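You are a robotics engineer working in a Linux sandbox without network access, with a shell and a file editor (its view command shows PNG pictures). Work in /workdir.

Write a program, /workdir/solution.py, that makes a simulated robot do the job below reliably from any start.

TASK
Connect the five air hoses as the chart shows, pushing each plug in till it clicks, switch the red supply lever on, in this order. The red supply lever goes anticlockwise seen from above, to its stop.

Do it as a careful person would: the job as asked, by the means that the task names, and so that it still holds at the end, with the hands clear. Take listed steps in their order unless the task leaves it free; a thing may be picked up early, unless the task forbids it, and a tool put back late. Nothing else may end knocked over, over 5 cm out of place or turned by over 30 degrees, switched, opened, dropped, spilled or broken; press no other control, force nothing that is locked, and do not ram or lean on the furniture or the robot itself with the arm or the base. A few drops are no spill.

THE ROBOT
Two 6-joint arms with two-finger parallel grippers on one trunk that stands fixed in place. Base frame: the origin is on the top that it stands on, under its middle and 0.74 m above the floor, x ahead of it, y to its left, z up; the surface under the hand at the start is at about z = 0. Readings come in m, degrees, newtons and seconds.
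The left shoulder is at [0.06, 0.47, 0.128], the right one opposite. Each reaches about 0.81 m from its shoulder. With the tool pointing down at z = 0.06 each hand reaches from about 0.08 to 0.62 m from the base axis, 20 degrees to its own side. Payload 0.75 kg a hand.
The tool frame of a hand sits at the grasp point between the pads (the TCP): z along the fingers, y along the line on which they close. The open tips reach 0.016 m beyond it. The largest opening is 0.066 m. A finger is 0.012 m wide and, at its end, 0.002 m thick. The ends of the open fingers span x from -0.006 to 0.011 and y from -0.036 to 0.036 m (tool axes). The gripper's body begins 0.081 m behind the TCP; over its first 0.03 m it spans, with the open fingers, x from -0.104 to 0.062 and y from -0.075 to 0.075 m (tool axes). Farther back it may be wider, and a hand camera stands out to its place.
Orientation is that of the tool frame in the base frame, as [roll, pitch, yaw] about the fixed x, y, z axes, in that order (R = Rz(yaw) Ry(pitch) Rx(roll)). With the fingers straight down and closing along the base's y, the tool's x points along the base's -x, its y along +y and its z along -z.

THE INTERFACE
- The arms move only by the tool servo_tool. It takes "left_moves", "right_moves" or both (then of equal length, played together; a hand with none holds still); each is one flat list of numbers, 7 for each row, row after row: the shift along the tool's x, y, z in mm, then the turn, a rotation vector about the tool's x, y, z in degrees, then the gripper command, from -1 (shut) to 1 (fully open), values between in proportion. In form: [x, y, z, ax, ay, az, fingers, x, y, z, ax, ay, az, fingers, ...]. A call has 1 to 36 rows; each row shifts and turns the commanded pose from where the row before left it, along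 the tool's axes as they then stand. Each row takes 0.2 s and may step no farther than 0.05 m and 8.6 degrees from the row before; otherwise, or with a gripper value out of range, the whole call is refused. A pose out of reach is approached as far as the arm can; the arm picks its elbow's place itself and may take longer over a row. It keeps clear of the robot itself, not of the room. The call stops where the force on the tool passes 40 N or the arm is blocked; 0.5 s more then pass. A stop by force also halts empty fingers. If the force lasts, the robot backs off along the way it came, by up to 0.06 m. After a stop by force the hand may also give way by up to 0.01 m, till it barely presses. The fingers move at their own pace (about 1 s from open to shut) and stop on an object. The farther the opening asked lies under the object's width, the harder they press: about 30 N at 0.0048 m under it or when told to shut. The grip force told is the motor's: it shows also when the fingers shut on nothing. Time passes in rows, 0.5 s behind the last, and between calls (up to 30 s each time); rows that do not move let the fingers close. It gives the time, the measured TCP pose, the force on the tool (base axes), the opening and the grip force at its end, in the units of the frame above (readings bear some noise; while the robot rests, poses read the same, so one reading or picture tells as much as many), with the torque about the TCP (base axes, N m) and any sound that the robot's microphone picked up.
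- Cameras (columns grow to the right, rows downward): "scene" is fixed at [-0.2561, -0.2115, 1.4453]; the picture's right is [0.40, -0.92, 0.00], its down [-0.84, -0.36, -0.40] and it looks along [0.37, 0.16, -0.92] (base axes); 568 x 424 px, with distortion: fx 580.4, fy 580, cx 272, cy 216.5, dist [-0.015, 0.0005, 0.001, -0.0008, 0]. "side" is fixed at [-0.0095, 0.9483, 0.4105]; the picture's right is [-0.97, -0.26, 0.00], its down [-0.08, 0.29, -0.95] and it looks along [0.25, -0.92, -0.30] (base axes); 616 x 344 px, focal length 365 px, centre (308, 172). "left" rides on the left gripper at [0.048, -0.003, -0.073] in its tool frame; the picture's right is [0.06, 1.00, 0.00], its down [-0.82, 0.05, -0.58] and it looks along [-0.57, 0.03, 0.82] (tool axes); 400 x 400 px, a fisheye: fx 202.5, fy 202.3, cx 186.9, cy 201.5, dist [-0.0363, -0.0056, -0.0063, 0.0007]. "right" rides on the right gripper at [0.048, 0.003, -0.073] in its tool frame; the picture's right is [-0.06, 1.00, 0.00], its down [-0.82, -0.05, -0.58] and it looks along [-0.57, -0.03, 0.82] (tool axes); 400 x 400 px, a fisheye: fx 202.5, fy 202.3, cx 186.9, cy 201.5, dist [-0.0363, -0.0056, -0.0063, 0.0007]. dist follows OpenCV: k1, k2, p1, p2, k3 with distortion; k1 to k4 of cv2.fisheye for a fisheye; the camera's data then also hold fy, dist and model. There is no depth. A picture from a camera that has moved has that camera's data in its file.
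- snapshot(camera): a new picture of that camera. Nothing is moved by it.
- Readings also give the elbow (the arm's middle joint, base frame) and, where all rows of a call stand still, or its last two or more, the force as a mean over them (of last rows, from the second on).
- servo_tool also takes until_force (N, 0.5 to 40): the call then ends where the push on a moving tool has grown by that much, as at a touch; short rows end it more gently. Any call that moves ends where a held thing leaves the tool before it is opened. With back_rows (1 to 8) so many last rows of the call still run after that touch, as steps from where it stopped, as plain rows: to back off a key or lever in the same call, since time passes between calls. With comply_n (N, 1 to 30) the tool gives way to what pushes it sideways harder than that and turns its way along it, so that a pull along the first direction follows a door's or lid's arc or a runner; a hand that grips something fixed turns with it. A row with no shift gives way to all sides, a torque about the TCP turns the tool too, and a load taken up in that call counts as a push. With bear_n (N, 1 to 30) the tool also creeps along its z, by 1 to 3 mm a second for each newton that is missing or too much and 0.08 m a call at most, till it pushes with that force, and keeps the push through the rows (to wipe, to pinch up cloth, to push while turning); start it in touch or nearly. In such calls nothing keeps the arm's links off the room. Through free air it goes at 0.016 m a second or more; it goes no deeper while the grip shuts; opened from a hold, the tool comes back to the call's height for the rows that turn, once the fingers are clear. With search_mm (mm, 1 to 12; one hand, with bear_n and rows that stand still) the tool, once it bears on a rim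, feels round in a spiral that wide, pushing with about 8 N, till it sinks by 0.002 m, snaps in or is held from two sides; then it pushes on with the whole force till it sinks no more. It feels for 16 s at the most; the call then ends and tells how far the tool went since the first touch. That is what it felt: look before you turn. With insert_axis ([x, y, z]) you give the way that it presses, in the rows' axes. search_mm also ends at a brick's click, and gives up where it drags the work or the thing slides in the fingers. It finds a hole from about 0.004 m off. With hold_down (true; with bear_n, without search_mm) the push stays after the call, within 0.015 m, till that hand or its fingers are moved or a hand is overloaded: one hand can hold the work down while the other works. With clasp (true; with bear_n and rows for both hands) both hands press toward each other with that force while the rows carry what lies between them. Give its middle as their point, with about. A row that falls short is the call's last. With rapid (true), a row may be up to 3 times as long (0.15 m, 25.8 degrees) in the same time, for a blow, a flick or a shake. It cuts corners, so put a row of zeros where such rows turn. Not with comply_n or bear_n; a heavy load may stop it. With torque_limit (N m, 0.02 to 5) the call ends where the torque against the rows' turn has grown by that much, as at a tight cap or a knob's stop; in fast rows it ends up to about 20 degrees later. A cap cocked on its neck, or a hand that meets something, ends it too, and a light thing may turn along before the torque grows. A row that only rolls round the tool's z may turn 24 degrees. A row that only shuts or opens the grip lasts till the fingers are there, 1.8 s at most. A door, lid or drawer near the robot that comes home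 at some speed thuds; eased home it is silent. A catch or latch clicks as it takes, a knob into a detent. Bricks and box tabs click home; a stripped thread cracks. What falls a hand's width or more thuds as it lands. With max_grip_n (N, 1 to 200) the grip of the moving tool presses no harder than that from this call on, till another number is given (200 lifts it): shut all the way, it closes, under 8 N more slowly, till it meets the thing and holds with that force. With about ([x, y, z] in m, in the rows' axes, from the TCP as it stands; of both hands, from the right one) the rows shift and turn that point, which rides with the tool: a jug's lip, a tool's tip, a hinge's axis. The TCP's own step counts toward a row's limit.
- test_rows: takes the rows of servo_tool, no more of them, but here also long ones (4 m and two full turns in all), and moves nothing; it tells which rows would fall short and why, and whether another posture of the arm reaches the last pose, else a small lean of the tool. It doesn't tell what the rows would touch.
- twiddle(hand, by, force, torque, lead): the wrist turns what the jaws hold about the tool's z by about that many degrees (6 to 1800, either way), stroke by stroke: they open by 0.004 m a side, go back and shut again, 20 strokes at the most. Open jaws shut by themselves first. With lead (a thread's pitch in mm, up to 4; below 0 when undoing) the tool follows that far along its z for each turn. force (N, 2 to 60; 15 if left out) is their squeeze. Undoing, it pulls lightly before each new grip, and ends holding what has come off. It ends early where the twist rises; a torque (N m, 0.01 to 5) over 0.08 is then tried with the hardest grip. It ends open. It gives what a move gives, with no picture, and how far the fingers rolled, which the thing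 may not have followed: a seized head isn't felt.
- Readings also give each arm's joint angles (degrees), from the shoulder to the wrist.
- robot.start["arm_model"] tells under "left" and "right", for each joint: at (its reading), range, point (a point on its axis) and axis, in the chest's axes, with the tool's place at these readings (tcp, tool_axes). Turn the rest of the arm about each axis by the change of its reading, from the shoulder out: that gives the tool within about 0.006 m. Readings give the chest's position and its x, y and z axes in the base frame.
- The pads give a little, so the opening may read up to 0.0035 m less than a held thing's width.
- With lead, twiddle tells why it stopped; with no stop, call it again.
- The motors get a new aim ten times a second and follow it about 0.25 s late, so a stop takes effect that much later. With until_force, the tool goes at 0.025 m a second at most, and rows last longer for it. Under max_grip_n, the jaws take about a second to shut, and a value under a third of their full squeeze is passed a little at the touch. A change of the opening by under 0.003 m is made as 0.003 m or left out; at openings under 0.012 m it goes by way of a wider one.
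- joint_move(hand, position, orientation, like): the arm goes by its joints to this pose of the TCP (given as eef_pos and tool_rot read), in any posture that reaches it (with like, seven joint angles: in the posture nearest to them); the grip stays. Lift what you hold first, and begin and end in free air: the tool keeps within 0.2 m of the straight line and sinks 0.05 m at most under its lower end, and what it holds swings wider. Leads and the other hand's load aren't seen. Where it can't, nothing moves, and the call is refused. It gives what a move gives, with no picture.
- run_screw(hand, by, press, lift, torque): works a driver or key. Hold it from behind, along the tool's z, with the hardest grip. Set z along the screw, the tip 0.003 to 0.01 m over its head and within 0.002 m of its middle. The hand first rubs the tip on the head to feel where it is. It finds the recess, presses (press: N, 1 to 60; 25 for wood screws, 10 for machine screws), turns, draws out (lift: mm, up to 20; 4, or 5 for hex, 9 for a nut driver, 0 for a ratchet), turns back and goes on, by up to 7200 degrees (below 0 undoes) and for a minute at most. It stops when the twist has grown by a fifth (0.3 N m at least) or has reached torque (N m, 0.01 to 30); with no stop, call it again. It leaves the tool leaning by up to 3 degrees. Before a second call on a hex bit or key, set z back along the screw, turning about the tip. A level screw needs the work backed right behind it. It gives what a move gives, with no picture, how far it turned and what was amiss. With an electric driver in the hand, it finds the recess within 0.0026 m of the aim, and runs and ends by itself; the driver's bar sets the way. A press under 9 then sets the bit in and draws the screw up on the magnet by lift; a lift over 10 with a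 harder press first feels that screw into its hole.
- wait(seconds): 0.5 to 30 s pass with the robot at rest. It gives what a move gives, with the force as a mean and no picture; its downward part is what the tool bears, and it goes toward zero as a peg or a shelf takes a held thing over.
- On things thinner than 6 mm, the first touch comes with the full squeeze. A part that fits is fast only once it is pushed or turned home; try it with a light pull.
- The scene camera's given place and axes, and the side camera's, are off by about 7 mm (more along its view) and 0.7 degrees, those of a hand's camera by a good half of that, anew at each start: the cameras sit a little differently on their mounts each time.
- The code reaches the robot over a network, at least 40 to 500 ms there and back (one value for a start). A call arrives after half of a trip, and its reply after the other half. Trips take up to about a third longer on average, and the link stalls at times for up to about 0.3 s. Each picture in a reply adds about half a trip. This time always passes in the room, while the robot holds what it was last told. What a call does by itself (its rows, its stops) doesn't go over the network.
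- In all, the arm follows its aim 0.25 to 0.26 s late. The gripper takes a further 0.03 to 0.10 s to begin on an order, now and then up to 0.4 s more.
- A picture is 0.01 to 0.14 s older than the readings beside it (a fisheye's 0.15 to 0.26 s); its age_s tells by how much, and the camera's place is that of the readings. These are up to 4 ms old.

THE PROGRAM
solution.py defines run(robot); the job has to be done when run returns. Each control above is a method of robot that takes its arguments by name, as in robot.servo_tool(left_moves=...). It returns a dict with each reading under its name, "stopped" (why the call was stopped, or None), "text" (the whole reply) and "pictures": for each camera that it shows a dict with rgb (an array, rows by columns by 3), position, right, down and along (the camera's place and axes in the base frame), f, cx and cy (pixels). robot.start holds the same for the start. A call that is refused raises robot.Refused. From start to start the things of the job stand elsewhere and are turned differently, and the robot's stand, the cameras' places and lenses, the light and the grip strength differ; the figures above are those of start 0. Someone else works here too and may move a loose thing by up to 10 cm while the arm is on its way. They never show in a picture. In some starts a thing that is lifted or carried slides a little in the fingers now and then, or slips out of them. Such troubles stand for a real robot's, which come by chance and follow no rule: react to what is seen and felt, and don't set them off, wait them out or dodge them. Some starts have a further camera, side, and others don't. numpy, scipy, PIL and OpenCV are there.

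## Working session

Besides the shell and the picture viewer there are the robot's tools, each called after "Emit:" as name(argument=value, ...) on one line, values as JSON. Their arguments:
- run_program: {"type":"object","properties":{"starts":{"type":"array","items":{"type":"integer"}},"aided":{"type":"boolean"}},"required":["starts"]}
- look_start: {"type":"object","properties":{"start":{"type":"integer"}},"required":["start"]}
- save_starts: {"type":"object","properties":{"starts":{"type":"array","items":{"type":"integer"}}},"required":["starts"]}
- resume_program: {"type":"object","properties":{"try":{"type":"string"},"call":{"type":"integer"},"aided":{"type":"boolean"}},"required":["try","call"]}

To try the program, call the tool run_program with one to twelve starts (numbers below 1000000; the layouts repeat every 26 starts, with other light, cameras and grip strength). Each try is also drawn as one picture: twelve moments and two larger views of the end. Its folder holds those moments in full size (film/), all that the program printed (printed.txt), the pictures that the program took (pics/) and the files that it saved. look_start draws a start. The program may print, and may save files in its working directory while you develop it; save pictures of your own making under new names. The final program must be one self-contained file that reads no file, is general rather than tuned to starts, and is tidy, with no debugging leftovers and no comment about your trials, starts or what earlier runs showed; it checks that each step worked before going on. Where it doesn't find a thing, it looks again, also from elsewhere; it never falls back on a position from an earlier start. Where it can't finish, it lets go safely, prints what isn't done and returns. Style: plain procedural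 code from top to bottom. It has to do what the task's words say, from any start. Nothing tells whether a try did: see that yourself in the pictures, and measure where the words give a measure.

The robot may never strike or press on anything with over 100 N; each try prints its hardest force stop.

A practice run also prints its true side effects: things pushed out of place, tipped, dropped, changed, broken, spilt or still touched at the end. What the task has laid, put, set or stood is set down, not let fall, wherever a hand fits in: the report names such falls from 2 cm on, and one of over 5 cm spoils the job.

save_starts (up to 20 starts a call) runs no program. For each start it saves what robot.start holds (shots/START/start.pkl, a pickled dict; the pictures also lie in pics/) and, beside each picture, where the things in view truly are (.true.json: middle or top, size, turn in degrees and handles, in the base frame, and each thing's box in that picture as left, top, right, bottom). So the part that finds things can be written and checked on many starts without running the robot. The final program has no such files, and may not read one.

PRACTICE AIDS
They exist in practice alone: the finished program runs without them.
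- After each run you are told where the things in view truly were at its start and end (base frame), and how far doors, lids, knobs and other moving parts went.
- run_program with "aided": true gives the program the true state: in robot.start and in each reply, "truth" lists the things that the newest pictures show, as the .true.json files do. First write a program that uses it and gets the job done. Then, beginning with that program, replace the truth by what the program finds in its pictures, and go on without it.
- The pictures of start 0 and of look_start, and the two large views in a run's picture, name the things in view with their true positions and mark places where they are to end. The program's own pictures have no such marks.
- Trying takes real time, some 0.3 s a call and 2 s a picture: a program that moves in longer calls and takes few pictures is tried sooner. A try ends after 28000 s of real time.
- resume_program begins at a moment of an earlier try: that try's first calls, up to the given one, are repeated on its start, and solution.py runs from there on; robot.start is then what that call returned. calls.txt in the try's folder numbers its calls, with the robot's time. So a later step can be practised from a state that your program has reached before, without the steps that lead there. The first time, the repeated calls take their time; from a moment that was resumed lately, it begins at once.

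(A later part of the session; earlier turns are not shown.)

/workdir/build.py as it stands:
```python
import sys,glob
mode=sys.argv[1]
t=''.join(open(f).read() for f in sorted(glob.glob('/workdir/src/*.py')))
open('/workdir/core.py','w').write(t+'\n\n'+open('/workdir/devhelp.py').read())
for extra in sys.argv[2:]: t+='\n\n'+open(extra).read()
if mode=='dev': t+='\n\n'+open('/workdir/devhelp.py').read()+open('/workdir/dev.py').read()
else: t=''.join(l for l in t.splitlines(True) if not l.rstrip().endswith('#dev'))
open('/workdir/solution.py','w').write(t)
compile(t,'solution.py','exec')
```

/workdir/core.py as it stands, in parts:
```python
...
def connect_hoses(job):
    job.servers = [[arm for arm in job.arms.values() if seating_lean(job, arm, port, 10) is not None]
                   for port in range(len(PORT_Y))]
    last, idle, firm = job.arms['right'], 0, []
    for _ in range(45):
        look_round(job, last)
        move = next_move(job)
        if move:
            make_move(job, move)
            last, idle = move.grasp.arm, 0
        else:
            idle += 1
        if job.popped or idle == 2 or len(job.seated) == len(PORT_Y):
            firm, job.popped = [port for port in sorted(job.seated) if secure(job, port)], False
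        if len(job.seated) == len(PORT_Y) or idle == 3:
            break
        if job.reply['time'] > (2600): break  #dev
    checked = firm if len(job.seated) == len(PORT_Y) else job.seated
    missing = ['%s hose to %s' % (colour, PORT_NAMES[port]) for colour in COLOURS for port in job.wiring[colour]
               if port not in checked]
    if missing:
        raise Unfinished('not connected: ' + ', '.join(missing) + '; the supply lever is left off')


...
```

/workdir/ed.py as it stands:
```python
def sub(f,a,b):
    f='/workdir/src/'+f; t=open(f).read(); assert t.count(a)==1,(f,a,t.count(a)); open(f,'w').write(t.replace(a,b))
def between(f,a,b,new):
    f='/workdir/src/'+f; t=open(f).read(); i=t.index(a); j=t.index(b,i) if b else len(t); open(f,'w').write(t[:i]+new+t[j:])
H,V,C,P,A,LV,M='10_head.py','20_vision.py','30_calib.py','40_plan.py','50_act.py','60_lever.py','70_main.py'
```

View /workdir/v/a.png

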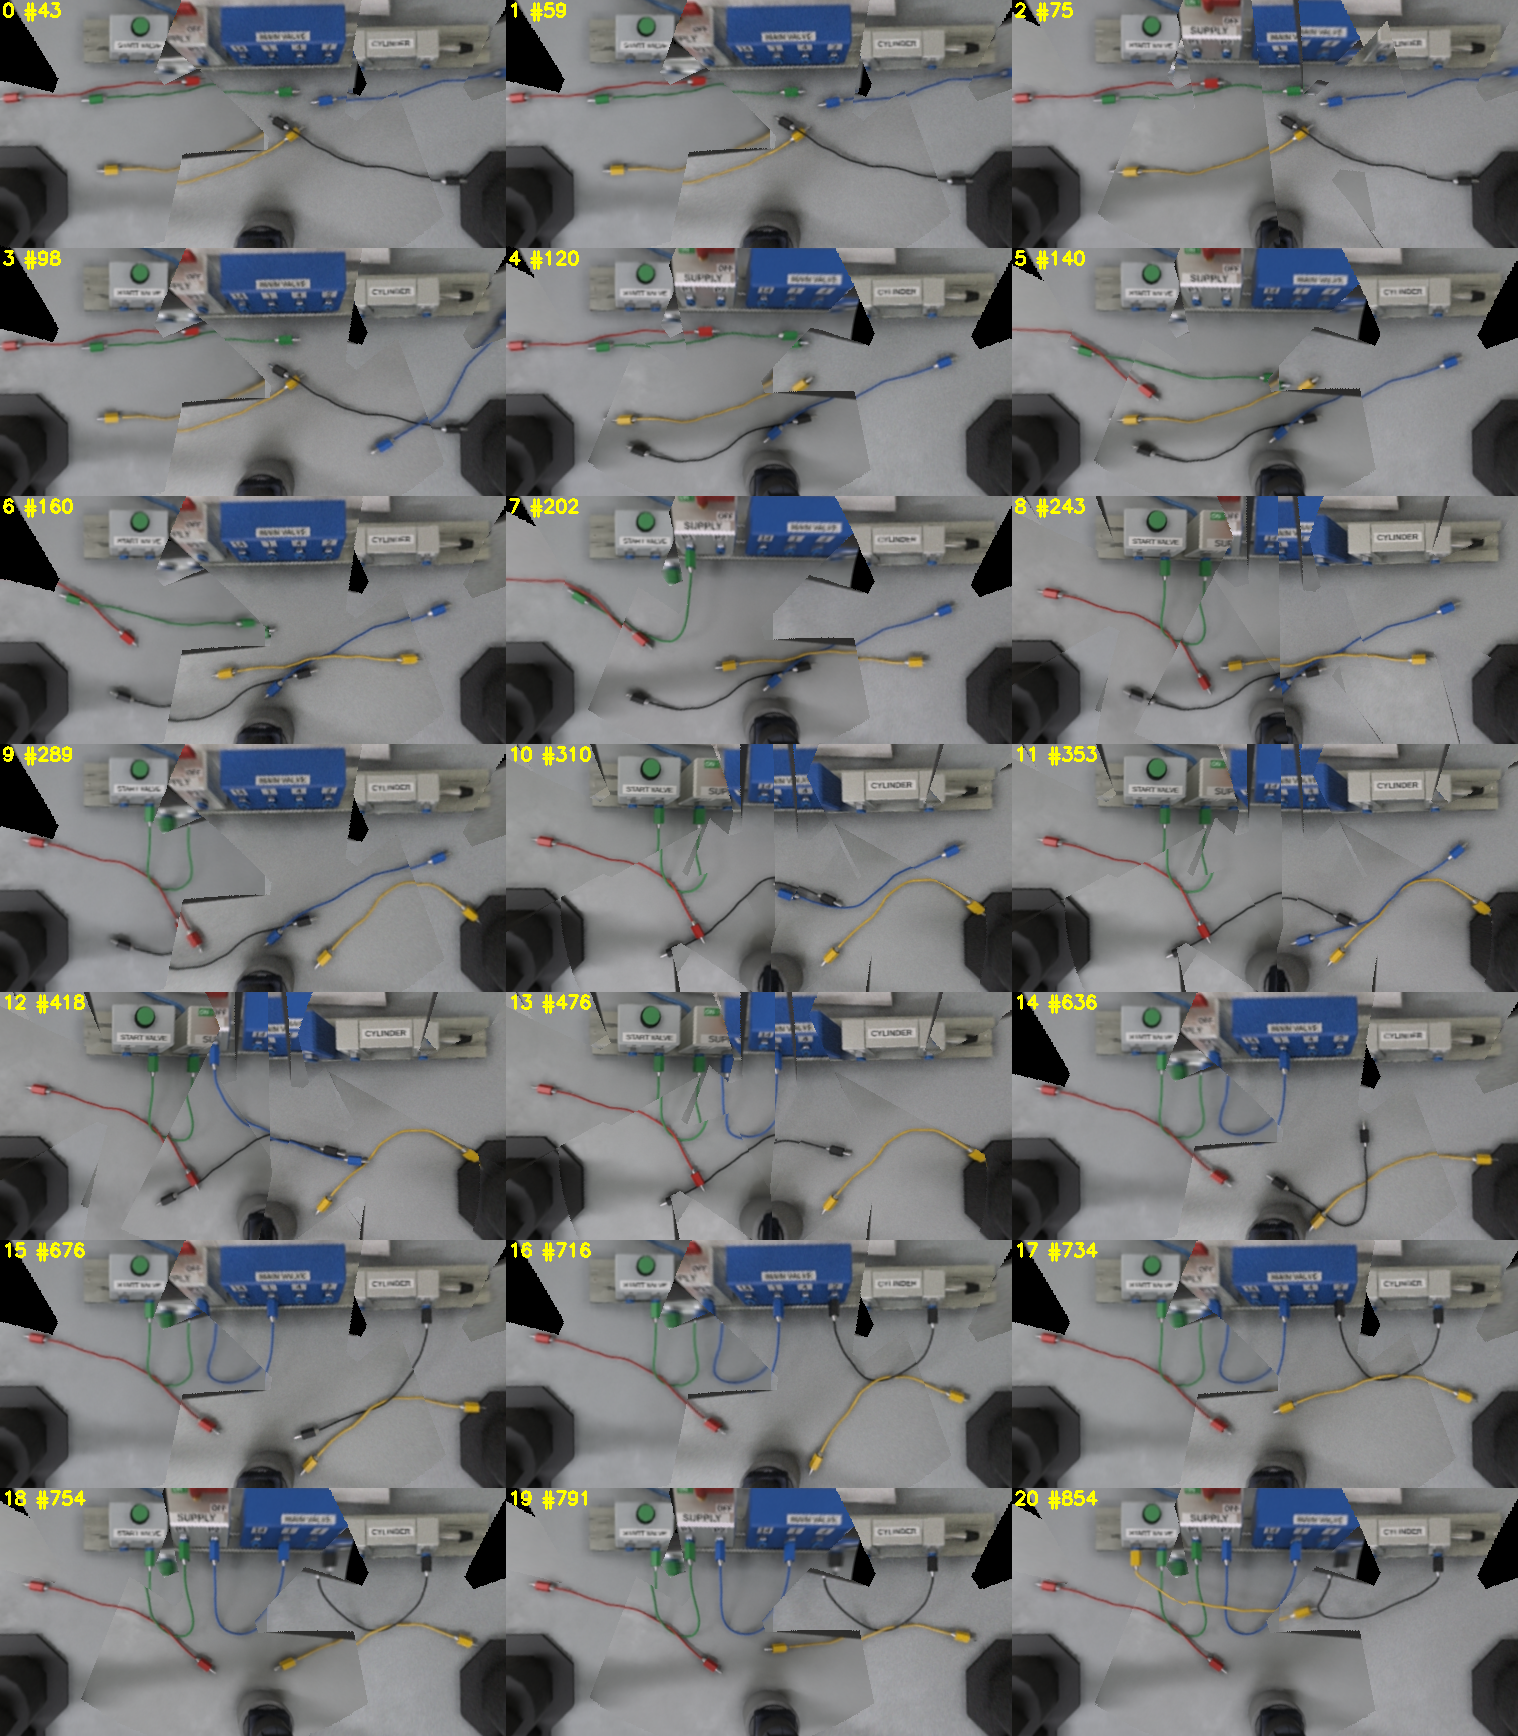

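```bash
cd /workdir; grep -v "^   \[pic" runs/026_start133/dev.txt | sed -n 3,16p | cut -c1-200; echo; grep -n -E "held|mouth|press (4|5|6).0" runs/026_start133/dev.txt | awk -F: '$1>0' | grep -A32 -m1 "\[ 0.  -2\.\| -2\.[0-9] " | cut -c1-150 | head -0; python3 - <<'E'
import re
for f,a,b in (('026_start133',505,636),('026_start115',362,456),('025_start106',575,700)):
    L=open(f'/workdir/runs/{f}/dev.txt').read().splitlines(); pic=0; print(f)
    for l in L:
        s=l.strip()
        if s.startswith('[pic'): pic=int(s.split()[1]); continue
        if a<=pic<=b and (s.startswith(('held','mouth','down')) or re.match(r'press (5|6).0',s)): print(pic,re.sub(r'\s+',' ',s)[:140])
E
```

```text
  closer blue [ 0.263 -0.115] cost 9.4 -> (array([ 0.262, -0.114]), 97)
105 right blue [ 0.262 -0.114] [-83.   0.  10.] 0.038 grasp 0.3 cost 9.7 -> (array([ 0.14, -0.27]), 97) 
   down [-0.1  0.4  0.4] gap 2.3 [1.3 1.4 4. ] width 17.0    STOPPED right 116.6 stopped in row 4 (right hand): the held thing left the tool; the commanded pose is now the measured 
lifted 0.0
  look 3 yel(0.20,-0.05,-55) blu(0.26,-0.12,101) bla(0.22,-0.03,60) gre(0.28,-0.04,-88) gre(0.25,0.31,96) yel(0.11,0.28,98) bla(0.11,-0.35,-90) red(0.25,0.47,95) red(0.29,0.12,-81) blu(0.31,-0.46,-91)
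  closer red [0.29  0.121] cost 11.9 -> (array([0.291, 0.121]), -85)
144 left red [0.291 0.121] [-85.  12.  10.] 0.026 grasp 5.2 cost 14.0 -> (array([0.05, 0.25]), -98) 
   down [-2.4  1.4  0.4] gap 1.6 [-4.9  7.9  7.6] width 16.4    STOPPED left 156.1 stopped in row 4 (left hand): the held thing left the tool; the commanded pose is now the measured o
lifted 0.0
  look 4 yel(0.20,-0.05,-55) bla(0.22,-0.03,58) blu(0.26,-0.12,101) gre(0.28,-0.04,-88) red(0.29,0.12,-86) gre(0.25,0.31,97) yel(0.11,0.28,96) bla(0.11,-0.35,-90) red(0.25,0.47,96) blu(0.31,-0.47,-93)
  closer blue [ 0.258 -0.116] cost 13.8 -> (array([ 0.259, -0.116]), 99)
186 right blue [ 0.259 -0.116] [-71.   0.   0.] 0.038 grasp 3.3 cost 14.2 -> (array([ 0.08, -0.23]), 99) 
   down [-0.4 -0.6 -0.2] gap 1.8 [0.2 1.4 3. ] width 16.8 lifted 16.8
  look 3 bla(0.22,-0.03,55) yel(0.20,-0.05,-55) gre(0.28,-0.04,-90) blu(0.07,-0.22,120) gre(0.25,0.31,95) yel(0.11,0.28,95) bla(0.11,-0.35,-89) red(0.25,0.47,100) blu(0.32,-0.47,-37) red(0.29,0.12,-89

026_start133
505 down [ 1.1 -0.4 1. ] gap 0.9 [ 1.8 0.8 10.5] width 16.6 lifted 16.6
519 held True score 0.45 body 1.00 hose 0.55 [ 3.4 0.5 11.1] [ 0. -2. 31.3] TRUTH err [1.2 3. 0.3] pitch err 0.4
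519 mouth [-0.4 0.5 -0.5] [0. 0. 0.]
519 press 5.0 4 [ 1.5 0.4 -0.4] [4.6 1.9 4.6] [-11.7 -2.3 4.9] 14.8
519 press 6.0 8 [ 1.6 0.5 -0.3] [4.6 1.7 4.7] [-17.9 -5.1 2.5] 14.8
536 held True score 0.46 body 1.00 hose 0.55 [ 3.4 0.5 10.9] [ 0. -6.3 31.8] TRUTH err [0.5 2.5 1.7] pitch err 4.7
536 mouth [-0.5 1. -0.6] [ 0. -0.5 1. ]
536 press 5.0 4 [1.2 0.5 0.4] [4.4 1.6 3.7] [-15.1 -3.3 6.1] 14.8
552 held True score 0.45 body 1.00 hose 0.60 [ 3.5 0.3 10.6] [ 0. -6.3 30.1] TRUTH err [1. 2.7 1.8] pitch err 4.3
552 mouth [-0.3 0.7 -0.3] [ 0. -0.5 -1. ]
552 press 5.0 4 [ 0. 0.4 -0.9] [4.6 1.1 5.5] [-15.3 -4. 1.3] 14.8
568 held True score 0.45 body 1.00 hose 0.60 [ 3.5 0.1 10.7] [ 0. -6.4 31. ] TRUTH err [1.1 2.8 1.8] pitch err 4.4
568 mouth [-0.5 0.8 -0.5] [ 0. -1. 0.]
568 press 5.0 4 [ 0.1 0.2 -0.9] [4.5 0.8 5.4] [-14.9 -4.1 0.7] 14.8
584 held True score 0.44 body 1.00 hose 0.55 [ 3.5 0.4 11. ] [ 0. -6.4 31.5] TRUTH err [0.9 2.5 1.6] pitch err 4.2
584 mouth [-0.4 0.7 -0.3] [ 0. -1. 1.]
584 press 5.0 4 [ 0.5 0.8 -0.4] [ 4.4 -0.7 4.9] [-15.2 -3.6 1.6] 14.8
600 held True score 0.45 body 1.00 hose 0.60 [ 3.4 0.1 11.3] [ 0. -6.4 31. ] TRUTH err [0.6 2.1 1.2] pitch err 4.5
600 mouth [-0.3 0.7 -0.3] [0. 1.5 0. ]
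600 press 5.0 4 [ 0.2 0.3 -0. ] [4.3 0.3 4.1] [-16. -5.2 4. ] 14.8
616 held True score 0.45 body 1.00 hose 0.60 [ 3.5 0.4 11.1] [ 0. -6.4 30.9] TRUTH err [0.3 2.5 1.6] pitch err 4.3
616 mouth [-0.5 0.9 -0.5] [ 0. -1.5 1. ]
616 press 5.0 4 [ 0.7 1.4 -0.1] [ 4.1 -0.7 4.3] [-14.1 -3.5 4.4] 14.8
026_start115
362 down [-0.1 0. -1.1] gap 0.8 [-2.2 7. 1.3] width 17.0 lifted 17.0
376 held True score 0.41 body 1.00 hose 0.85 [2.6 0.7 7.8] [ 0. 0. -0.3] TRUTH err [0.6 1.5 1.2] pitch err 1.4
376 mouth [-0.1 -0.1 -0.1] [0. 0. 0.]
376 press 5.0 4 [-0.2 -1. -1. ] [ 4.2 -1.4 7.5] [-9.8 4. 2.6] 17.0
392 held True score 0.41 body 1.00 hose 0.80 [3.4 0.2 6.8] [ 0. -1.2 -1.8] TRUTH err [-0.1 0.7 2.7] pitch err -0.5
392 mouth [-0. -0.2 -0.1] [0. 0. 0.5]
392 press 5.0 4 [-0.2 -1. 0.2] [ 4.1 -1.1 5.4] [-13.1 6.7 5.7] 17.0
408 held True score 0.41 body 1.00 hose 0.95 [3.9 0.3 6.3] [ 0. -4.5 -2.5] TRUTH err [-0.6 1.4 2.6] pitch err -1.3
408 mouth [ 0. -0. 0.] [0. 0.5 0. ]
408 press 5.0 4 [-0.4 -1. 0.4] [ 3.7 -1.6 6. ] [-12.6 6.4 4.7] 17.0
424 held True score 0.40 body 1.00 hose 1.00 [4.5 0.3 6. ] [ 0. -8.3 -5.9] TRUTH err [-1.4 0.6 3. ] pitch err -1.9
424 mouth [ 0.1 -0.2 0.1] [ 0. 1. -0.5]
424 press 5.0 4 [-1.1 -1.4 0.7] [ 4.5 -1.3 5.2] [-14.3 7.4 3.3] 16.7
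440 held True score 0.40 body 1.00 hose 1.00 [4.9 0.7 5.6] [ 0. -14.6 -9.5] TRUTH err [-0.9 0.9 2.7] pitch err -3.3
446 held True score 0.42 body 1.00 hose 1.00 [5.2 0.5 5.2] [ 0. -20.4 -9.4] TRUTH err [-0.6 0.9 4.6] pitch err 2.0
025_start106
575 down [-0.6 -0.9 0.6] gap 2.5 [-0.2 -1.1 2.7] width 16.9 lifted 16.9
589 held True score 0.42 body 1.00 hose 0.90 [ 2.6 -0.3 8. ] [ 0. 0. 23.3] TRUTH err [ 1.9 0.7 -2.5] pitch err -1.3
589 mouth [-0. 0.6 -0. ] [0. 0. 0.]
589 press 5.0 4 [ 2.9 -0.3 -1.7] [ 4. -2.3 5. ] [-9.6 3.7 -4.9] 14.8
589 press 6.0 8 [ 2.9 -0.1 -1.7] [ 4. -2.3 5.8] [-14.6 2.8 -6.1] 14.8
606 held True score 0.42 body 1.00 hose 1.00 [ 2.5 -0.1 7.7] [ 0. 0. 18.2] TRUTH err [ 2.2 -0. -1.3] pitch err -1.6
606 mouth [-0. 0.8 -0. ] [0. 0. 0.5]
606 press 5.0 4 [ 2.9 -0.4 -1.6] [ 3.9 -2.4 4.6] [-11. 4.2 -2. ] 14.8
606 press 6.0 8 [ 2.9 -0.3 -1.5] [ 3.9 -2.2 5.3] [-13.2 2. -5.6] 14.8
623 held True score 0.42 body 1.00 hose 1.00 [2.6 0.1 7.6] [ 0. 0. 18.8] TRUTH err [ 1.9 0.7 -1.2] pitch err -1.6
623 mouth [-0.2 0.9 -0.2] [0. 0. 1.]
623 press 5.0 4 [ 2.3 -0.6 -1. ] [ 4.6 -2. 4.7] [-10.4 1.9 -1.1] 14.8
623 press 6.0 8 [ 2.4 -0.5 -1.1] [ 4.6 -1.8 5.3] [-15.2 2.4 -3.3] 14.8
640 held True score 0.41 body 1.00 hose 1.00 [2.5 0. 8. ] [ 0. 0. 18.8] TRUTH err [ 1.8 0.5 -1.9] pitch err -1.5
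640 mouth [-0.1 0.6 -0.1] [0. 0.5 1. ]
640 press 5.0 4 [ 2. -0.4 -1.2] [ 4. -2.4 5.3] [-9.1 2. -2.6] 14.8
640 press 6.0 8 [ 2.2 -0.1 -1.6] [ 4. -2.3 6.1] [-15.7 3.5 -6.2] 14.8
657 held True score 0.41 body 1.00 hose 1.00 [2.6 0. 7.7] [ 0. 0. 18.7] TRUTH err [ 2. 0.6 -1.5] pitch err -0.7
657 mouth [0.1 0.5 0.1] [0. 0. 1.5]
657 press 5.0 4 [ 1.5 -0.3 -1.3] [ 3.8 -2. 5.5] [-10.9 2.8 -3.8] 14.8
673 held True score 0.42 body 1.00 hose 1.00 [2.3 0.1 7.4] [ 0. 0. 18.7] TRUTH err [ 2.7 0.9 -1.5] pitch err -0.8
673 mouth [-0. 0.5 0. ] [0. 0.5 2. ]
673 press 5.0 4 [ 1.7 -0.2 -1.3] [ 4.5 -2.1 5. ] [-10.3 2.4 -2. ] 14.8
673 press 6.0 8 [ 2.1 0.1 -1.8] [ 4.5 -2.2 5.9] [-12.7 1. -3.8] 14.8
690 held True score 0.41 body 1.00 hose 1.00 [3. 0.1 7.4] [ 0. 0. 29.2] TRUTH err [ 1.4 -0.1 -1.4] pitch err -1.5
690 mouth [-0. 0.5 -0. ] [0. 0. 2.]
690 press 5.0 4 [ 1.5 -0.6 -1.4] [ 4.5 -2.7 5.7] [-10.7 3.1 -2.8] 14.8
690 press 6.0 8 [ 1.6 -0.5 -1.5] [ 4.5 -2.5 6.4] [-14.5 1.6 -4.7] 14.8
```

```bash
cd /workdir; python3 - <<'E'
from ed import *
sub(M,'for _ in range(45):','for _ in range(60):')
sub(M,'(2600)','(3600)')
E
python3 build.py dev; rm -rf src_027; cp -r src src_027; df -h /workdir | tail -1; du -sh runs
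```

```text
/dev/vda        252G  8.8G   73G  11% /
6.1G	runs
```

Emit:
run_program(starts=[144,154,159,130,142,170,132,180,152], aided=true)

```text
start 144: the program ran to its end; ended at 1217 s after 646 calls; force stops 0; side effects: none; picture: runs/027_start144/film.png
truly, at the start (base frame, m): green air hose middle [0.298, 0.225, 0.003]; green hose plug middle [0.304, 0.408, 0.008], turned 93.0 degrees; green hose plug middle [0.291, 0.043, 0.008], turned 36.0 degrees; blue air hose middle [0.256, -0.259, 0.003]; blue hose plug middle [0.309, -0.083, 0.008], turned -139.0 degrees; blue hose plug middle [0.197, -0.433, 0.008], turned -112.0 degrees; yellow air hose middle [0.171, 0.126, 0.003]; yellow hose plug middle [0.163, 0.309, 0.008], turned 37.0 degrees; yellow hose plug middle [0.18, -0.057, 0.008], turned 51.0 degrees; red air hose middle [0.245, 0.235, 0.003]; red hose plug middle [0.258, 0.417, 0.008], turned 55.0 degrees; red hose plug middle [0.232, 0.052, 0.008], turned 40.0 degrees; black air hose middle [0.233, -0.172, 0.005]; black hose plug middle [0.193, 0.006, 0.008], turned -175.0 degrees; black hose plug middle [0.27, -0.351, 0.008], turned 65.0 degrees; red supply lever middle [0.419, 0.155, 0.09], turned to 0.0 degrees (shut 0.0, open 90.0)
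truly, at the end (base frame, m): green air hose middle [0.263, 0.235, 0.024]; green hose plug middle [0.362, 0.264, 0.045], turned -78.0 degrees; green hose plug middle [0.362, 0.194, 0.045], turned 89.0 degrees; blue air hose middle [0.264, 0.086, 0.027]; blue hose plug middle [0.362, 0.144, 0.045], turned -34.0 degrees; blue hose plug middle [0.362, 0.027, 0.045], turned -62.0 degrees; yellow air hose middle [0.284, 0.194, 0.034]; yellow hose plug middle [0.362, 0.309, 0.045], turned -60.0 degrees; yellow hose plug middle [0.362, 0.074, 0.045], turned 87.0 degrees; red air hose middle [0.318, -0.04, 0.041]; red hose plug middle [0.362, -0.019, 0.045], turned -89.0 degrees; red hose plug middle [0.362, -0.139, 0.045], turned -127.0 degrees; black air hose middle [0.273, -0.154, 0.027]; black hose plug middle [0.362, -0.066, 0.045], turned 106.0 degrees; black hose plug middle [0.362, -0.253, 0.045], turned 91.0 degrees; red supply lever middle [0.433, 0.169, 0.09], turned to 90.0 degrees (shut 0.0, open 90.0)
truly, parts that move: red supply lever turns from 0 (shut) to 90 (open) degrees: 0 at the start, 0 to 90 on the way, 90 at the end
seated 10 notseated 0 stops 3 | All five hoses are connected and the supply is on. | cpu 122 wall 1860 rss 295

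start 154: the program ran to its end; ended at 1040 s after 588 calls; force stops 0; side effects: none; picture: runs/027_start154/film.png
truly, at the start (base frame, m): green air hose middle [0.263, 0.155, 0.003]; green hose plug middle [0.257, 0.338, 0.008], turned 98.0 degrees; green hose plug middle [0.269, -0.028, 0.008], turned 39.0 degrees; blue air hose middle [0.068, -0.105, 0.003]; blue hose plug middle [0.095, 0.076, 0.008], turned 58.0 degrees; blue hose plug middle [0.041, -0.286, 0.008], turned 28.0 degrees; yellow air hose middle [0.19, 0.145, 0.004]; yellow hose plug middle [0.21, 0.327, 0.008], turned 84.0 degrees; yellow hose plug middle [0.175, -0.037, 0.008], turned -14.0 degrees; red air hose middle [0.202, 0.282, 0.003]; red hose plug middle [0.208, 0.465, 0.008], turned -135.0 degrees; red hose plug middle [0.197, 0.1, 0.008], turned -8.0 degrees; black air hose middle [0.249, -0.223, 0.003]; black hose plug middle [0.23, -0.041, 0.008], turned 101.0 degrees; black hose plug middle [0.267, -0.405, 0.008], turned 43.0 degrees; red supply lever middle [0.369, 0.155, 0.09], turned to 0.0 degrees (shut 0.0, open 90.0)
truly, at the end (base frame, m): green air hose middle [0.213, 0.232, 0.024]; green hose plug middle [0.312, 0.264, 0.045], turned -161.0 degrees; green hose plug middle [0.312, 0.194, 0.045], turned 83.0 degrees; blue air hose middle [0.214, 0.094, 0.03]; blue hose plug middle [0.312, 0.144, 0.045], turned 9.0 degrees; blue hose plug middle [0.312, 0.027, 0.045], turned 90.0 degrees; yellow air hose middle [0.233, 0.19, 0.034]; yellow hose plug middle [0.312, 0.309, 0.045], turned -42.0 degrees; yellow hose plug middle [0.312, 0.074, 0.045], turned 90.0 degrees; red air hose middle [0.215, -0.072, 0.028]; red hose plug middle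 [0.312, -0.019, 0.045], turned 68.0 degrees; red hose plug middle [0.312, -0.139, 0.045], turned -70.0 degrees; black air hose middle [0.223, -0.156, 0.028]; black hose plug middle [0.312, -0.066, 0.045], turned 95.0 degrees; black hose plug middle [0.312, -0.253, 0.045], turned 84.0 degrees; red supply lever middle [0.383, 0.169, 0.09], turned to 90.0 degrees (shut 0.0, open 90.0)
truly, parts that move: red supply lever turns from 0 (shut) to 90 (open) degrees: 0 at the start, 0 to 90 on the way, 90 at the end
seated 10 notseated 0 stops 5 | All five hoses are connected and the supply is on. | cpu 98 wall 1742 rss 279

start 159: the program ran to its end; ended at 1606 s after 874 calls; force stops 0; side effects: none; picture: runs/027_start159/film.png
truly, at the start (base frame, m): green air hose middle [0.271, 0.136, 0.003]; green hose plug middle [0.253, 0.318, 0.008], turned 107.0 degrees; green hose plug middle [0.28, -0.046, 0.008], turned 48.0 degrees; blue air hose middle [0.285, -0.288, 0.003]; blue hose plug middle [0.26, -0.107, 0.008], turned 75.0 degrees; blue hose plug middle [0.31, -0.469, 0.008], turned 45.0 degrees; yellow air hose middle [0.133, 0.109, 0.003]; yellow hose plug middle [0.113, 0.289, 0.008], turned 140.0 degrees; yellow hose plug middle [0.202, -0.058, 0.008], turned -156.0 degrees; red air hose middle [0.274, 0.296, 0.003]; red hose plug middle [0.256, 0.478, 0.008], turned 62.0 degrees; red hose plug middle [0.291, 0.114, 0.008], turned 41.0 degrees; black air hose middle [0.146, -0.182, 0.009]; black hose plug middle [0.223, -0.02, 0.009], turned 58.0 degrees; black hose plug middle [0.107, -0.36, 0.008], turned -3.0 degrees; red supply lever middle [0.369, 0.105, 0.09], turned to 0.0 degrees (shut 0.0, open 90.0)
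truly, at the end (base frame, m): green air hose middle [0.213, 0.181, 0.024]; green hose plug middle [0.312, 0.214, 0.045], turned 91.0 degrees; green hose plug middle [0.312, 0.144, 0.045], turned 80.0 degrees; blue air hose middle [0.213, 0.041, 0.032]; blue hose plug middle [0.312, 0.094, 0.045], turned 91.0 degrees; blue hose plug middle [0.312, -0.023, 0.045], turned 90.0 degrees; yellow air hose middle [0.234, 0.143, 0.034]; yellow hose plug middle [0.312, 0.259, 0.045], turned 63.0 degrees; yellow hose plug middle [0.312, 0.024, 0.045], turned -88.0 degrees; red air hose middle [0.216, -0.125, 0.026]; red hose plug middle [0.312, -0.069, 0.045], turned 90.0 degrees; red hose plug middle [0.312, -0.189, 0.045], turned -92.0 degrees; black air hose middle [0.224, -0.197, 0.028]; black hose plug middle [0.312, -0.116, 0.045], turned 34.0 degrees; black hose plug middle [0.311, -0.303, 0.045], turned 63.0 degrees; red supply lever middle [0.383, 0.119, 0.09], turned to 90.0 degrees (shut 0.0, open 90.0)
truly, parts that move: red supply lever turns from 0 (shut) to 90 (open) degrees: 0 at the start, 0 to 90 on the way, 90 at the end
seated 10 notseated 1 stops 6 | All five hoses are connected and the supply is on. | cpu 169 wall 2506 rss 334

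start 130: the program ran to its end; ended at 1065 s after 727 calls; force stops 0; side effects: none; picture: runs/027_start130/film.png
truly, at the start (base frame, m): green air hose middle [0.302, 0.149, 0.003]; green hose plug middle [0.281, 0.33, 0.008], turned 100.0 degrees; green hose plug middle [0.316, -0.033, 0.008], turned -90.0 degrees; blue air hose middle [0.259, -0.111, 0.007]; blue hose plug middle [0.277, 0.071, 0.008], turned 177.0 degrees; blue hose plug middle [0.215, -0.289, 0.008], turned -14.0 degrees; yellow air hose middle [0.125, 0.202, 0.003]; yellow hose plug middle [0.167, 0.38, 0.008], turned 33.0 degrees; yellow hose plug middle [0.083, 0.023, 0.008], turned 47.0 degrees; red air hose middle [0.266, 0.301, 0.003]; red hose plug middle [0.271, 0.484, 0.008], turned 57.0 degrees; red hose plug middle [0.261, 0.119, 0.008], turned 42.0 degrees; black air hose middle [0.265, -0.135, 0.003]; black hose plug middle [0.25, 0.046, 0.008], turned 128.0 degrees; black hose plug middle [0.284, -0.315, 0.008], turned 79.0 degrees; red supply lever middle [0.419, 0.155, 0.09], turned to 0.0 degrees (shut 0.0, open 90.0)
truly, at the end (base frame, m): green air hose middle [0.263, 0.235, 0.024]; green hose plug middle [0.362, 0.264, 0.045], turned 77.0 degrees; green hose plug middle [0.362, 0.194, 0.045], turned -87.0 degrees; blue air hose middle [0.34, 0.063, 0.046]; blue hose plug middle [0.362, 0.144, 0.045], turned 90.0 degrees; blue hose plug middle [0.359, 0.027, 0.045], turned 89.0 degrees; yellow air hose middle [0.284, 0.194, 0.035]; yellow hose plug middle [0.362, 0.309, 0.045], turned -80.0 degrees; yellow hose plug middle [0.362, 0.074, 0.045], turned 86.0 degrees; red air hose middle [0.331, -0.041, 0.053]; red hose plug middle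 [0.362, -0.019, 0.045], turned 104.0 degrees; red hose plug middle [0.362, -0.139, 0.045], turned -83.0 degrees; black air hose middle [0.273, -0.156, 0.03]; black hose plug middle [0.362, -0.066, 0.045], turned 88.0 degrees; black hose plug middle [0.362, -0.253, 0.045], turned 176.0 degrees; red supply lever middle [0.433, 0.169, 0.09], turned to 90.0 degrees (shut 0.0, open 90.0)
truly, parts that move: red supply lever turns from 0 (shut) to 90 (open) degrees: 0 at the start, 0 to 90 on the way, 90 at the end
seated 10 notseated 2 stops 23 | All five hoses are connected and the supply is on. | cpu 102 wall 2226 rss 283

start 142: the program ran to its end; ended at 1329 s after 734 calls; force stops 0; side effects: none; picture: runs/027_start142/film.png
truly, at the start (base frame, m): green air hose middle [0.218, 0.233, 0.003]; green hose plug middle [0.235, 0.415, 0.008], turned 90.0 degrees; green hose plug middle [0.201, 0.051, 0.008], turned 32.0 degrees; blue air hose middle [0.184, -0.305, 0.003]; blue hose plug middle [0.185, -0.122, 0.008], turned 67.0 degrees; blue hose plug middle [0.183, -0.488, 0.008], turned 37.0 degrees; yellow air hose middle [0.2, 0.346, 0.003]; yellow hose plug middle [0.236, 0.525, 0.008], turned 35.0 degrees; yellow hose plug middle [0.163, 0.166, 0.008], turned 49.0 degrees; red air hose middle [0.041, 0.133, 0.003]; red hose plug middle [0.011, 0.313, 0.008], turned 69.0 degrees; red hose plug middle [0.07, -0.048, 0.008], turned 54.0 degrees; black air hose middle [0.125, -0.172, 0.003]; black hose plug middle [0.126, 0.011, 0.008], turned 95.0 degrees; black hose plug middle [0.124, -0.355, 0.008], turned 37.0 degrees; red supply lever middle [0.319, 0.155, 0.09], turned to 0.0 degrees (shut 0.0, open 90.0)
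truly, at the end (base frame, m): green air hose middle [0.164, 0.232, 0.024]; green hose plug middle [0.262, 0.264, 0.045], turned -141.0 degrees; green hose plug middle [0.262, 0.194, 0.045], turned 93.0 degrees; blue air hose middle [0.165, 0.088, 0.025]; blue hose plug middle [0.262, 0.144, 0.045], turned -105.0 degrees; blue hose plug middle [0.262, 0.027, 0.045], turned 89.0 degrees; yellow air hose middle [0.184, 0.193, 0.035]; yellow hose plug middle [0.262, 0.309, 0.045], turned -103.0 degrees; yellow hose plug middle [0.262, 0.074, 0.045], turned 67.0 degrees; red air hose middle [0.164, -0.077, 0.029]; red hose plug middle [0.262, -0.019, 0.045], turned 90.0 degrees; red hose plug middle [0.262, -0.139, 0.045], turned 91.0 degrees; black air hose middle [0.173, -0.157, 0.032]; black hose plug middle [0.262, -0.066, 0.045], turned -91.0 degrees; black hose plug middle [0.262, -0.253, 0.045], turned -90.0 degrees; red supply lever middle [0.333, 0.169, 0.09], turned to 90.0 degrees (shut 0.0, open 90.0)
truly, parts that move: red supply lever turns from 0 (shut) to 90 (open) degrees: 0 at the start, 0 to 90 on the way, 90 at the end
seated 10 notseated 0 stops 3 | All five hoses are connected and the supply is on. | cpu 134 wall 1977 rss 308

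start 170: the program ran to its end; ended at 1006 s after 630 calls; force stops 0; side effects: none; picture: runs/027_start170/film.png
truly, at the start (base frame, m): green air hose middle [0.298, 0.225, 0.003]; green hose plug middle [0.304, 0.408, 0.008], turned 93.0 degrees; green hose plug middle [0.291, 0.043, 0.008], turned 36.0 degrees; blue air hose middle [0.256, -0.259, 0.003]; blue hose plug middle [0.309, -0.083, 0.008], turned -139.0 degrees; blue hose plug middle [0.197, -0.433, 0.008], turned -112.0 degrees; yellow air hose middle [0.171, 0.126, 0.003]; yellow hose plug middle [0.163, 0.309, 0.008], turned 37.0 degrees; yellow hose plug middle [0.18, -0.057, 0.008], turned 51.0 degrees; red air hose middle [0.245, 0.235, 0.003]; red hose plug middle [0.258, 0.417, 0.008], turned 55.0 degrees; red hose plug middle [0.232, 0.052, 0.008], turned 40.0 degrees; black air hose middle [0.233, -0.172, 0.005]; black hose plug middle [0.193, 0.006, 0.008], turned -175.0 degrees; black hose plug middle [0.27, -0.351, 0.008], turned 65.0 degrees; red supply lever middle [0.419, 0.155, 0.09], turned to 0.0 degrees (shut 0.0, open 90.0)
truly, at the end (base frame, m): green air hose middle [0.263, 0.235, 0.024]; green hose plug middle [0.362, 0.264, 0.045], turned -100.0 degrees; green hose plug middle [0.362, 0.194, 0.045], turned -89.0 degrees; blue air hose middle [0.265, 0.089, 0.025]; blue hose plug middle [0.362, 0.144, 0.045], turned -82.0 degrees; blue hose plug middle [0.362, 0.027, 0.045], turned 79.0 degrees; yellow air hose middle [0.284, 0.194, 0.035]; yellow hose plug middle [0.362, 0.309, 0.045], turned -75.0 degrees; yellow hose plug middle [0.362, 0.074, 0.045], turned 76.0 degrees; red air hose middle [0.265, -0.071, 0.027]; red hose plug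 middle [0.362, -0.139, 0.045], turned 65.0 degrees; red hose plug middle [0.362, -0.019, 0.045], turned -80.0 degrees; black air hose middle [0.275, -0.158, 0.027]; black hose plug middle [0.362, -0.066, 0.045], turned -90.0 degrees; black hose plug middle [0.362, -0.253, 0.045], turned -90.0 degrees; red supply lever middle [0.433, 0.169, 0.09], turned to 90.0 degrees (shut 0.0, open 90.0)
truly, parts that move: red supply lever turns from 0 (shut) to 90 (open) degrees: 0 at the start, 0 to 90 on the way, 90 at the end
seated 10 notseated 0 stops 1 | All five hoses are connected and the supply is on. | cpu 124 wall 1650 rss 289

start 132: the program ran to its end; ended at 1049 s after 596 calls; force stops 0; side effects: none; picture: runs/027_start132/film.png
truly, at the start (base frame, m): green air hose middle [0.301, 0.303, 0.003]; green hose plug middle [0.348, 0.479, 0.008], turned 151.0 degrees; green hose plug middle [0.274, 0.122, 0.008], turned 1.0 degrees; blue air hose middle [0.23, -0.152, 0.003]; blue hose plug middle [0.277, 0.025, 0.008], turned 52.0 degrees; blue hose plug middle [0.182, -0.329, 0.008], turned 22.0 degrees; yellow air hose middle [0.058, 0.147, 0.003]; yellow hose plug middle [0.042, 0.329, 0.008], turned 52.0 degrees; yellow hose plug middle [0.074, -0.035, 0.008], turned 65.0 degrees; red air hose middle [0.247, 0.218, 0.003]; red hose plug middle [0.293, 0.396, 0.008], turned 49.0 degrees; red hose plug middle [0.206, 0.04, 0.008], turned 20.0 degrees; black air hose middle [0.267, -0.282, 0.003]; black hose plug middle [0.267, -0.099, 0.008], turned 95.0 degrees; black hose plug middle [0.265, -0.465, 0.008], turned 37.0 degrees; red supply lever middle [0.369, 0.155, 0.09], turned to 0.0 degrees (shut 0.0, open 90.0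)
truly, at the end (base frame, m): green air hose middle [0.213, 0.233, 0.024]; green hose plug middle [0.312, 0.264, 0.045], turned -82.0 degrees; green hose plug middle [0.312, 0.194, 0.045], turned 88.0 degrees; blue air hose middle [0.215, 0.091, 0.025]; blue hose plug middle [0.312, 0.144, 0.045], turned 169.0 degrees; blue hose plug middle [0.312, 0.027, 0.045], turned 51.0 degrees; yellow air hose middle [0.234, 0.194, 0.035]; yellow hose plug middle [0.312, 0.309, 0.045], turned 90.0 degrees; yellow hose plug middle [0.312, 0.074, 0.045], turned 86.0 degrees; red air hose middle [0.216, -0.068, 0.029]; red hose plug middle [0.312, -0.019, 0.045], turned -80.0 degrees; red hose plug middle [0.312, -0.139, 0.045], turned -152.0 degrees; black air hose middle [0.223, -0.156, 0.028]; black hose plug middle [0.312, -0.066, 0.045], turned 79.0 degrees; black hose plug middle [0.312, -0.253, 0.045], turned 56.0 degrees; red supply lever middle [0.383, 0.169, 0.09], turned to 90.0 degrees (shut 0.0, open 90.0)
truly, parts that move: red supply lever turns from 0 (shut) to 90 (open) degrees: 0 at the start, 0 to 90 on the way, 90 at the end
seated 10 notseated 0 stops 1 | All five hoses are connected and the supply is on. | cpu 119 wall 1723 rss 280

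start 180: the program ran to its end; ended at 1179 s after 564 calls; force stops 0; side effects: none; picture: runs/027_start180/film.png
truly, at the start (base frame, m): green air hose middle [0.263, 0.155, 0.003]; green hose plug middle [0.257, 0.338, 0.008], turned 98.0 degrees; green hose plug middle [0.269, -0.028, 0.008], turned 39.0 degrees; blue air hose middle [0.068, -0.105, 0.003]; blue hose plug middle [0.095, 0.076, 0.008], turned 58.0 degrees; blue hose plug middle [0.041, -0.286, 0.008], turned 28.0 degrees; yellow air hose middle [0.19, 0.145, 0.004]; yellow hose plug middle [0.21, 0.327, 0.008], turned 84.0 degrees; yellow hose plug middle [0.175, -0.037, 0.008], turned -14.0 degrees; red air hose middle [0.202, 0.282, 0.003]; red hose plug middle [0.208, 0.465, 0.008], turned -135.0 degrees; red hose plug middle [0.197, 0.1, 0.008], turned -8.0 degrees; black air hose middle [0.249, -0.223, 0.003]; black hose plug middle [0.23, -0.041, 0.008], turned 101.0 degrees; black hose plug middle [0.267, -0.405, 0.008], turned 43.0 degrees; red supply lever middle [0.369, 0.155, 0.09], turned to 0.0 degrees (shut 0.0, open 90.0)
truly, at the end (base frame, m): green air hose middle [0.213, 0.23, 0.023]; green hose plug middle [0.312, 0.264, 0.045], turned -105.0 degrees; green hose plug middle [0.312, 0.194, 0.045], turned -90.0 degrees; blue air hose middle [0.214, 0.094, 0.029]; blue hose plug middle [0.312, 0.144, 0.045], turned -175.0 degrees; blue hose plug middle [0.312, 0.027, 0.045], turned 90.0 degrees; yellow air hose middle [0.233, 0.192, 0.033]; yellow hose plug middle [0.312, 0.309, 0.045], turned 91.0 degrees; yellow hose plug middle [0.312, 0.074, 0.045], turned 89.0 degrees; red air hose middle [0.215, -0.071, 0.028]; red hose plug middle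 [0.312, -0.019, 0.045], turned 82.0 degrees; red hose plug middle [0.312, -0.139, 0.045], turned 90.0 degrees; black air hose middle [0.223, -0.156, 0.029]; black hose plug middle [0.312, -0.066, 0.045], turned -19.0 degrees; black hose plug middle [0.312, -0.253, 0.045], turned 78.0 degrees; red supply lever middle [0.383, 0.169, 0.09], turned to 90.0 degrees (shut 0.0, open 90.0)
truly, parts that move: red supply lever turns from 0 (shut) to 90 (open) degrees: 0 at the start, 0 to 90 on the way, 90 at the end
seated 10 notseated 0 stops 4 | All five hoses are connected and the supply is on. | cpu 97 wall 1759 rss 273

start 152: the program ran to its end; ended at 1299 s after 736 calls; force stops 0; side effects: none; picture: runs/027_start152/film.png
truly, at the start (base frame, m): green air hose middle [0.318, 0.248, 0.003]; green hose plug middle [0.307, 0.431, 0.008], turned 105.0 degrees; green hose plug middle [0.33, 0.066, 0.008], turned 42.0 degrees; blue air hose middle [0.161, -0.233, 0.003]; blue hose plug middle [0.121, -0.054, 0.008], turned 80.0 degrees; blue hose plug middle [0.201, -0.411, 0.008], turned 50.0 degrees; yellow air hose middle [0.216, 0.197, 0.004]; yellow hose plug middle [0.158, 0.371, 0.008], turned 148.0 degrees; yellow hose plug middle [0.275, 0.024, 0.008], turned 109.0 degrees; red air hose middle [0.272, 0.171, 0.003]; red hose plug middle [0.329, 0.345, 0.008], turned 71.0 degrees; red hose plug middle [0.215, -0.003, 0.008], turned -9.0 degrees; black air hose middle [0.305, -0.217, 0.003]; black hose plug middle [0.34, -0.037, 0.008], turned 84.0 degrees; black hose plug middle [0.27, -0.396, 0.008], turned 27.0 degrees; red supply lever middle [0.419, 0.155, 0.09], turned to 0.0 degrees (shut 0.0, open 90.0)
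truly, at the end (base frame, m): green air hose middle [0.263, 0.235, 0.024]; green hose plug middle [0.362, 0.264, 0.045], turned -93.0 degrees; green hose plug middle [0.362, 0.194, 0.045], turned 87.0 degrees; blue air hose middle [0.265, 0.092, 0.026]; blue hose plug middle [0.362, 0.144, 0.045], turned -78.0 degrees; blue hose plug middle [0.362, 0.027, 0.045], turned 103.0 degrees; yellow air hose middle [0.284, 0.194, 0.035]; yellow hose plug middle [0.362, 0.309, 0.045], turned -62.0 degrees; yellow hose plug middle [0.362, 0.074, 0.045], turned 81.0 degrees; red air hose middle [0.265, -0.073, 0.029]; red hose plug middle [0.362, -0.019, 0.045], turned -9.0 degrees; red hose plug middle [0.362, -0.139, 0.045], turned 89.0 degrees; black air hose middle [0.273, -0.155, 0.029]; black hose plug middle [0.362, -0.066, 0.045], turned -91.0 degrees; black hose plug middle [0.362, -0.253, 0.045], turned -160.0 degrees; red supply lever middle [0.433, 0.169, 0.09], turned to 90.0 degrees (shut 0.0, open 90.0)
truly, parts that move: red supply lever turns from 0 (shut) to 90 (open) degrees: 0 at the start, 0 to 90 on the way, 90 at the end
seated 10 notseated 0 stops 5 | All five hoses are connected and the supply is on. | cpu 102 wall 1926 rss 349
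```

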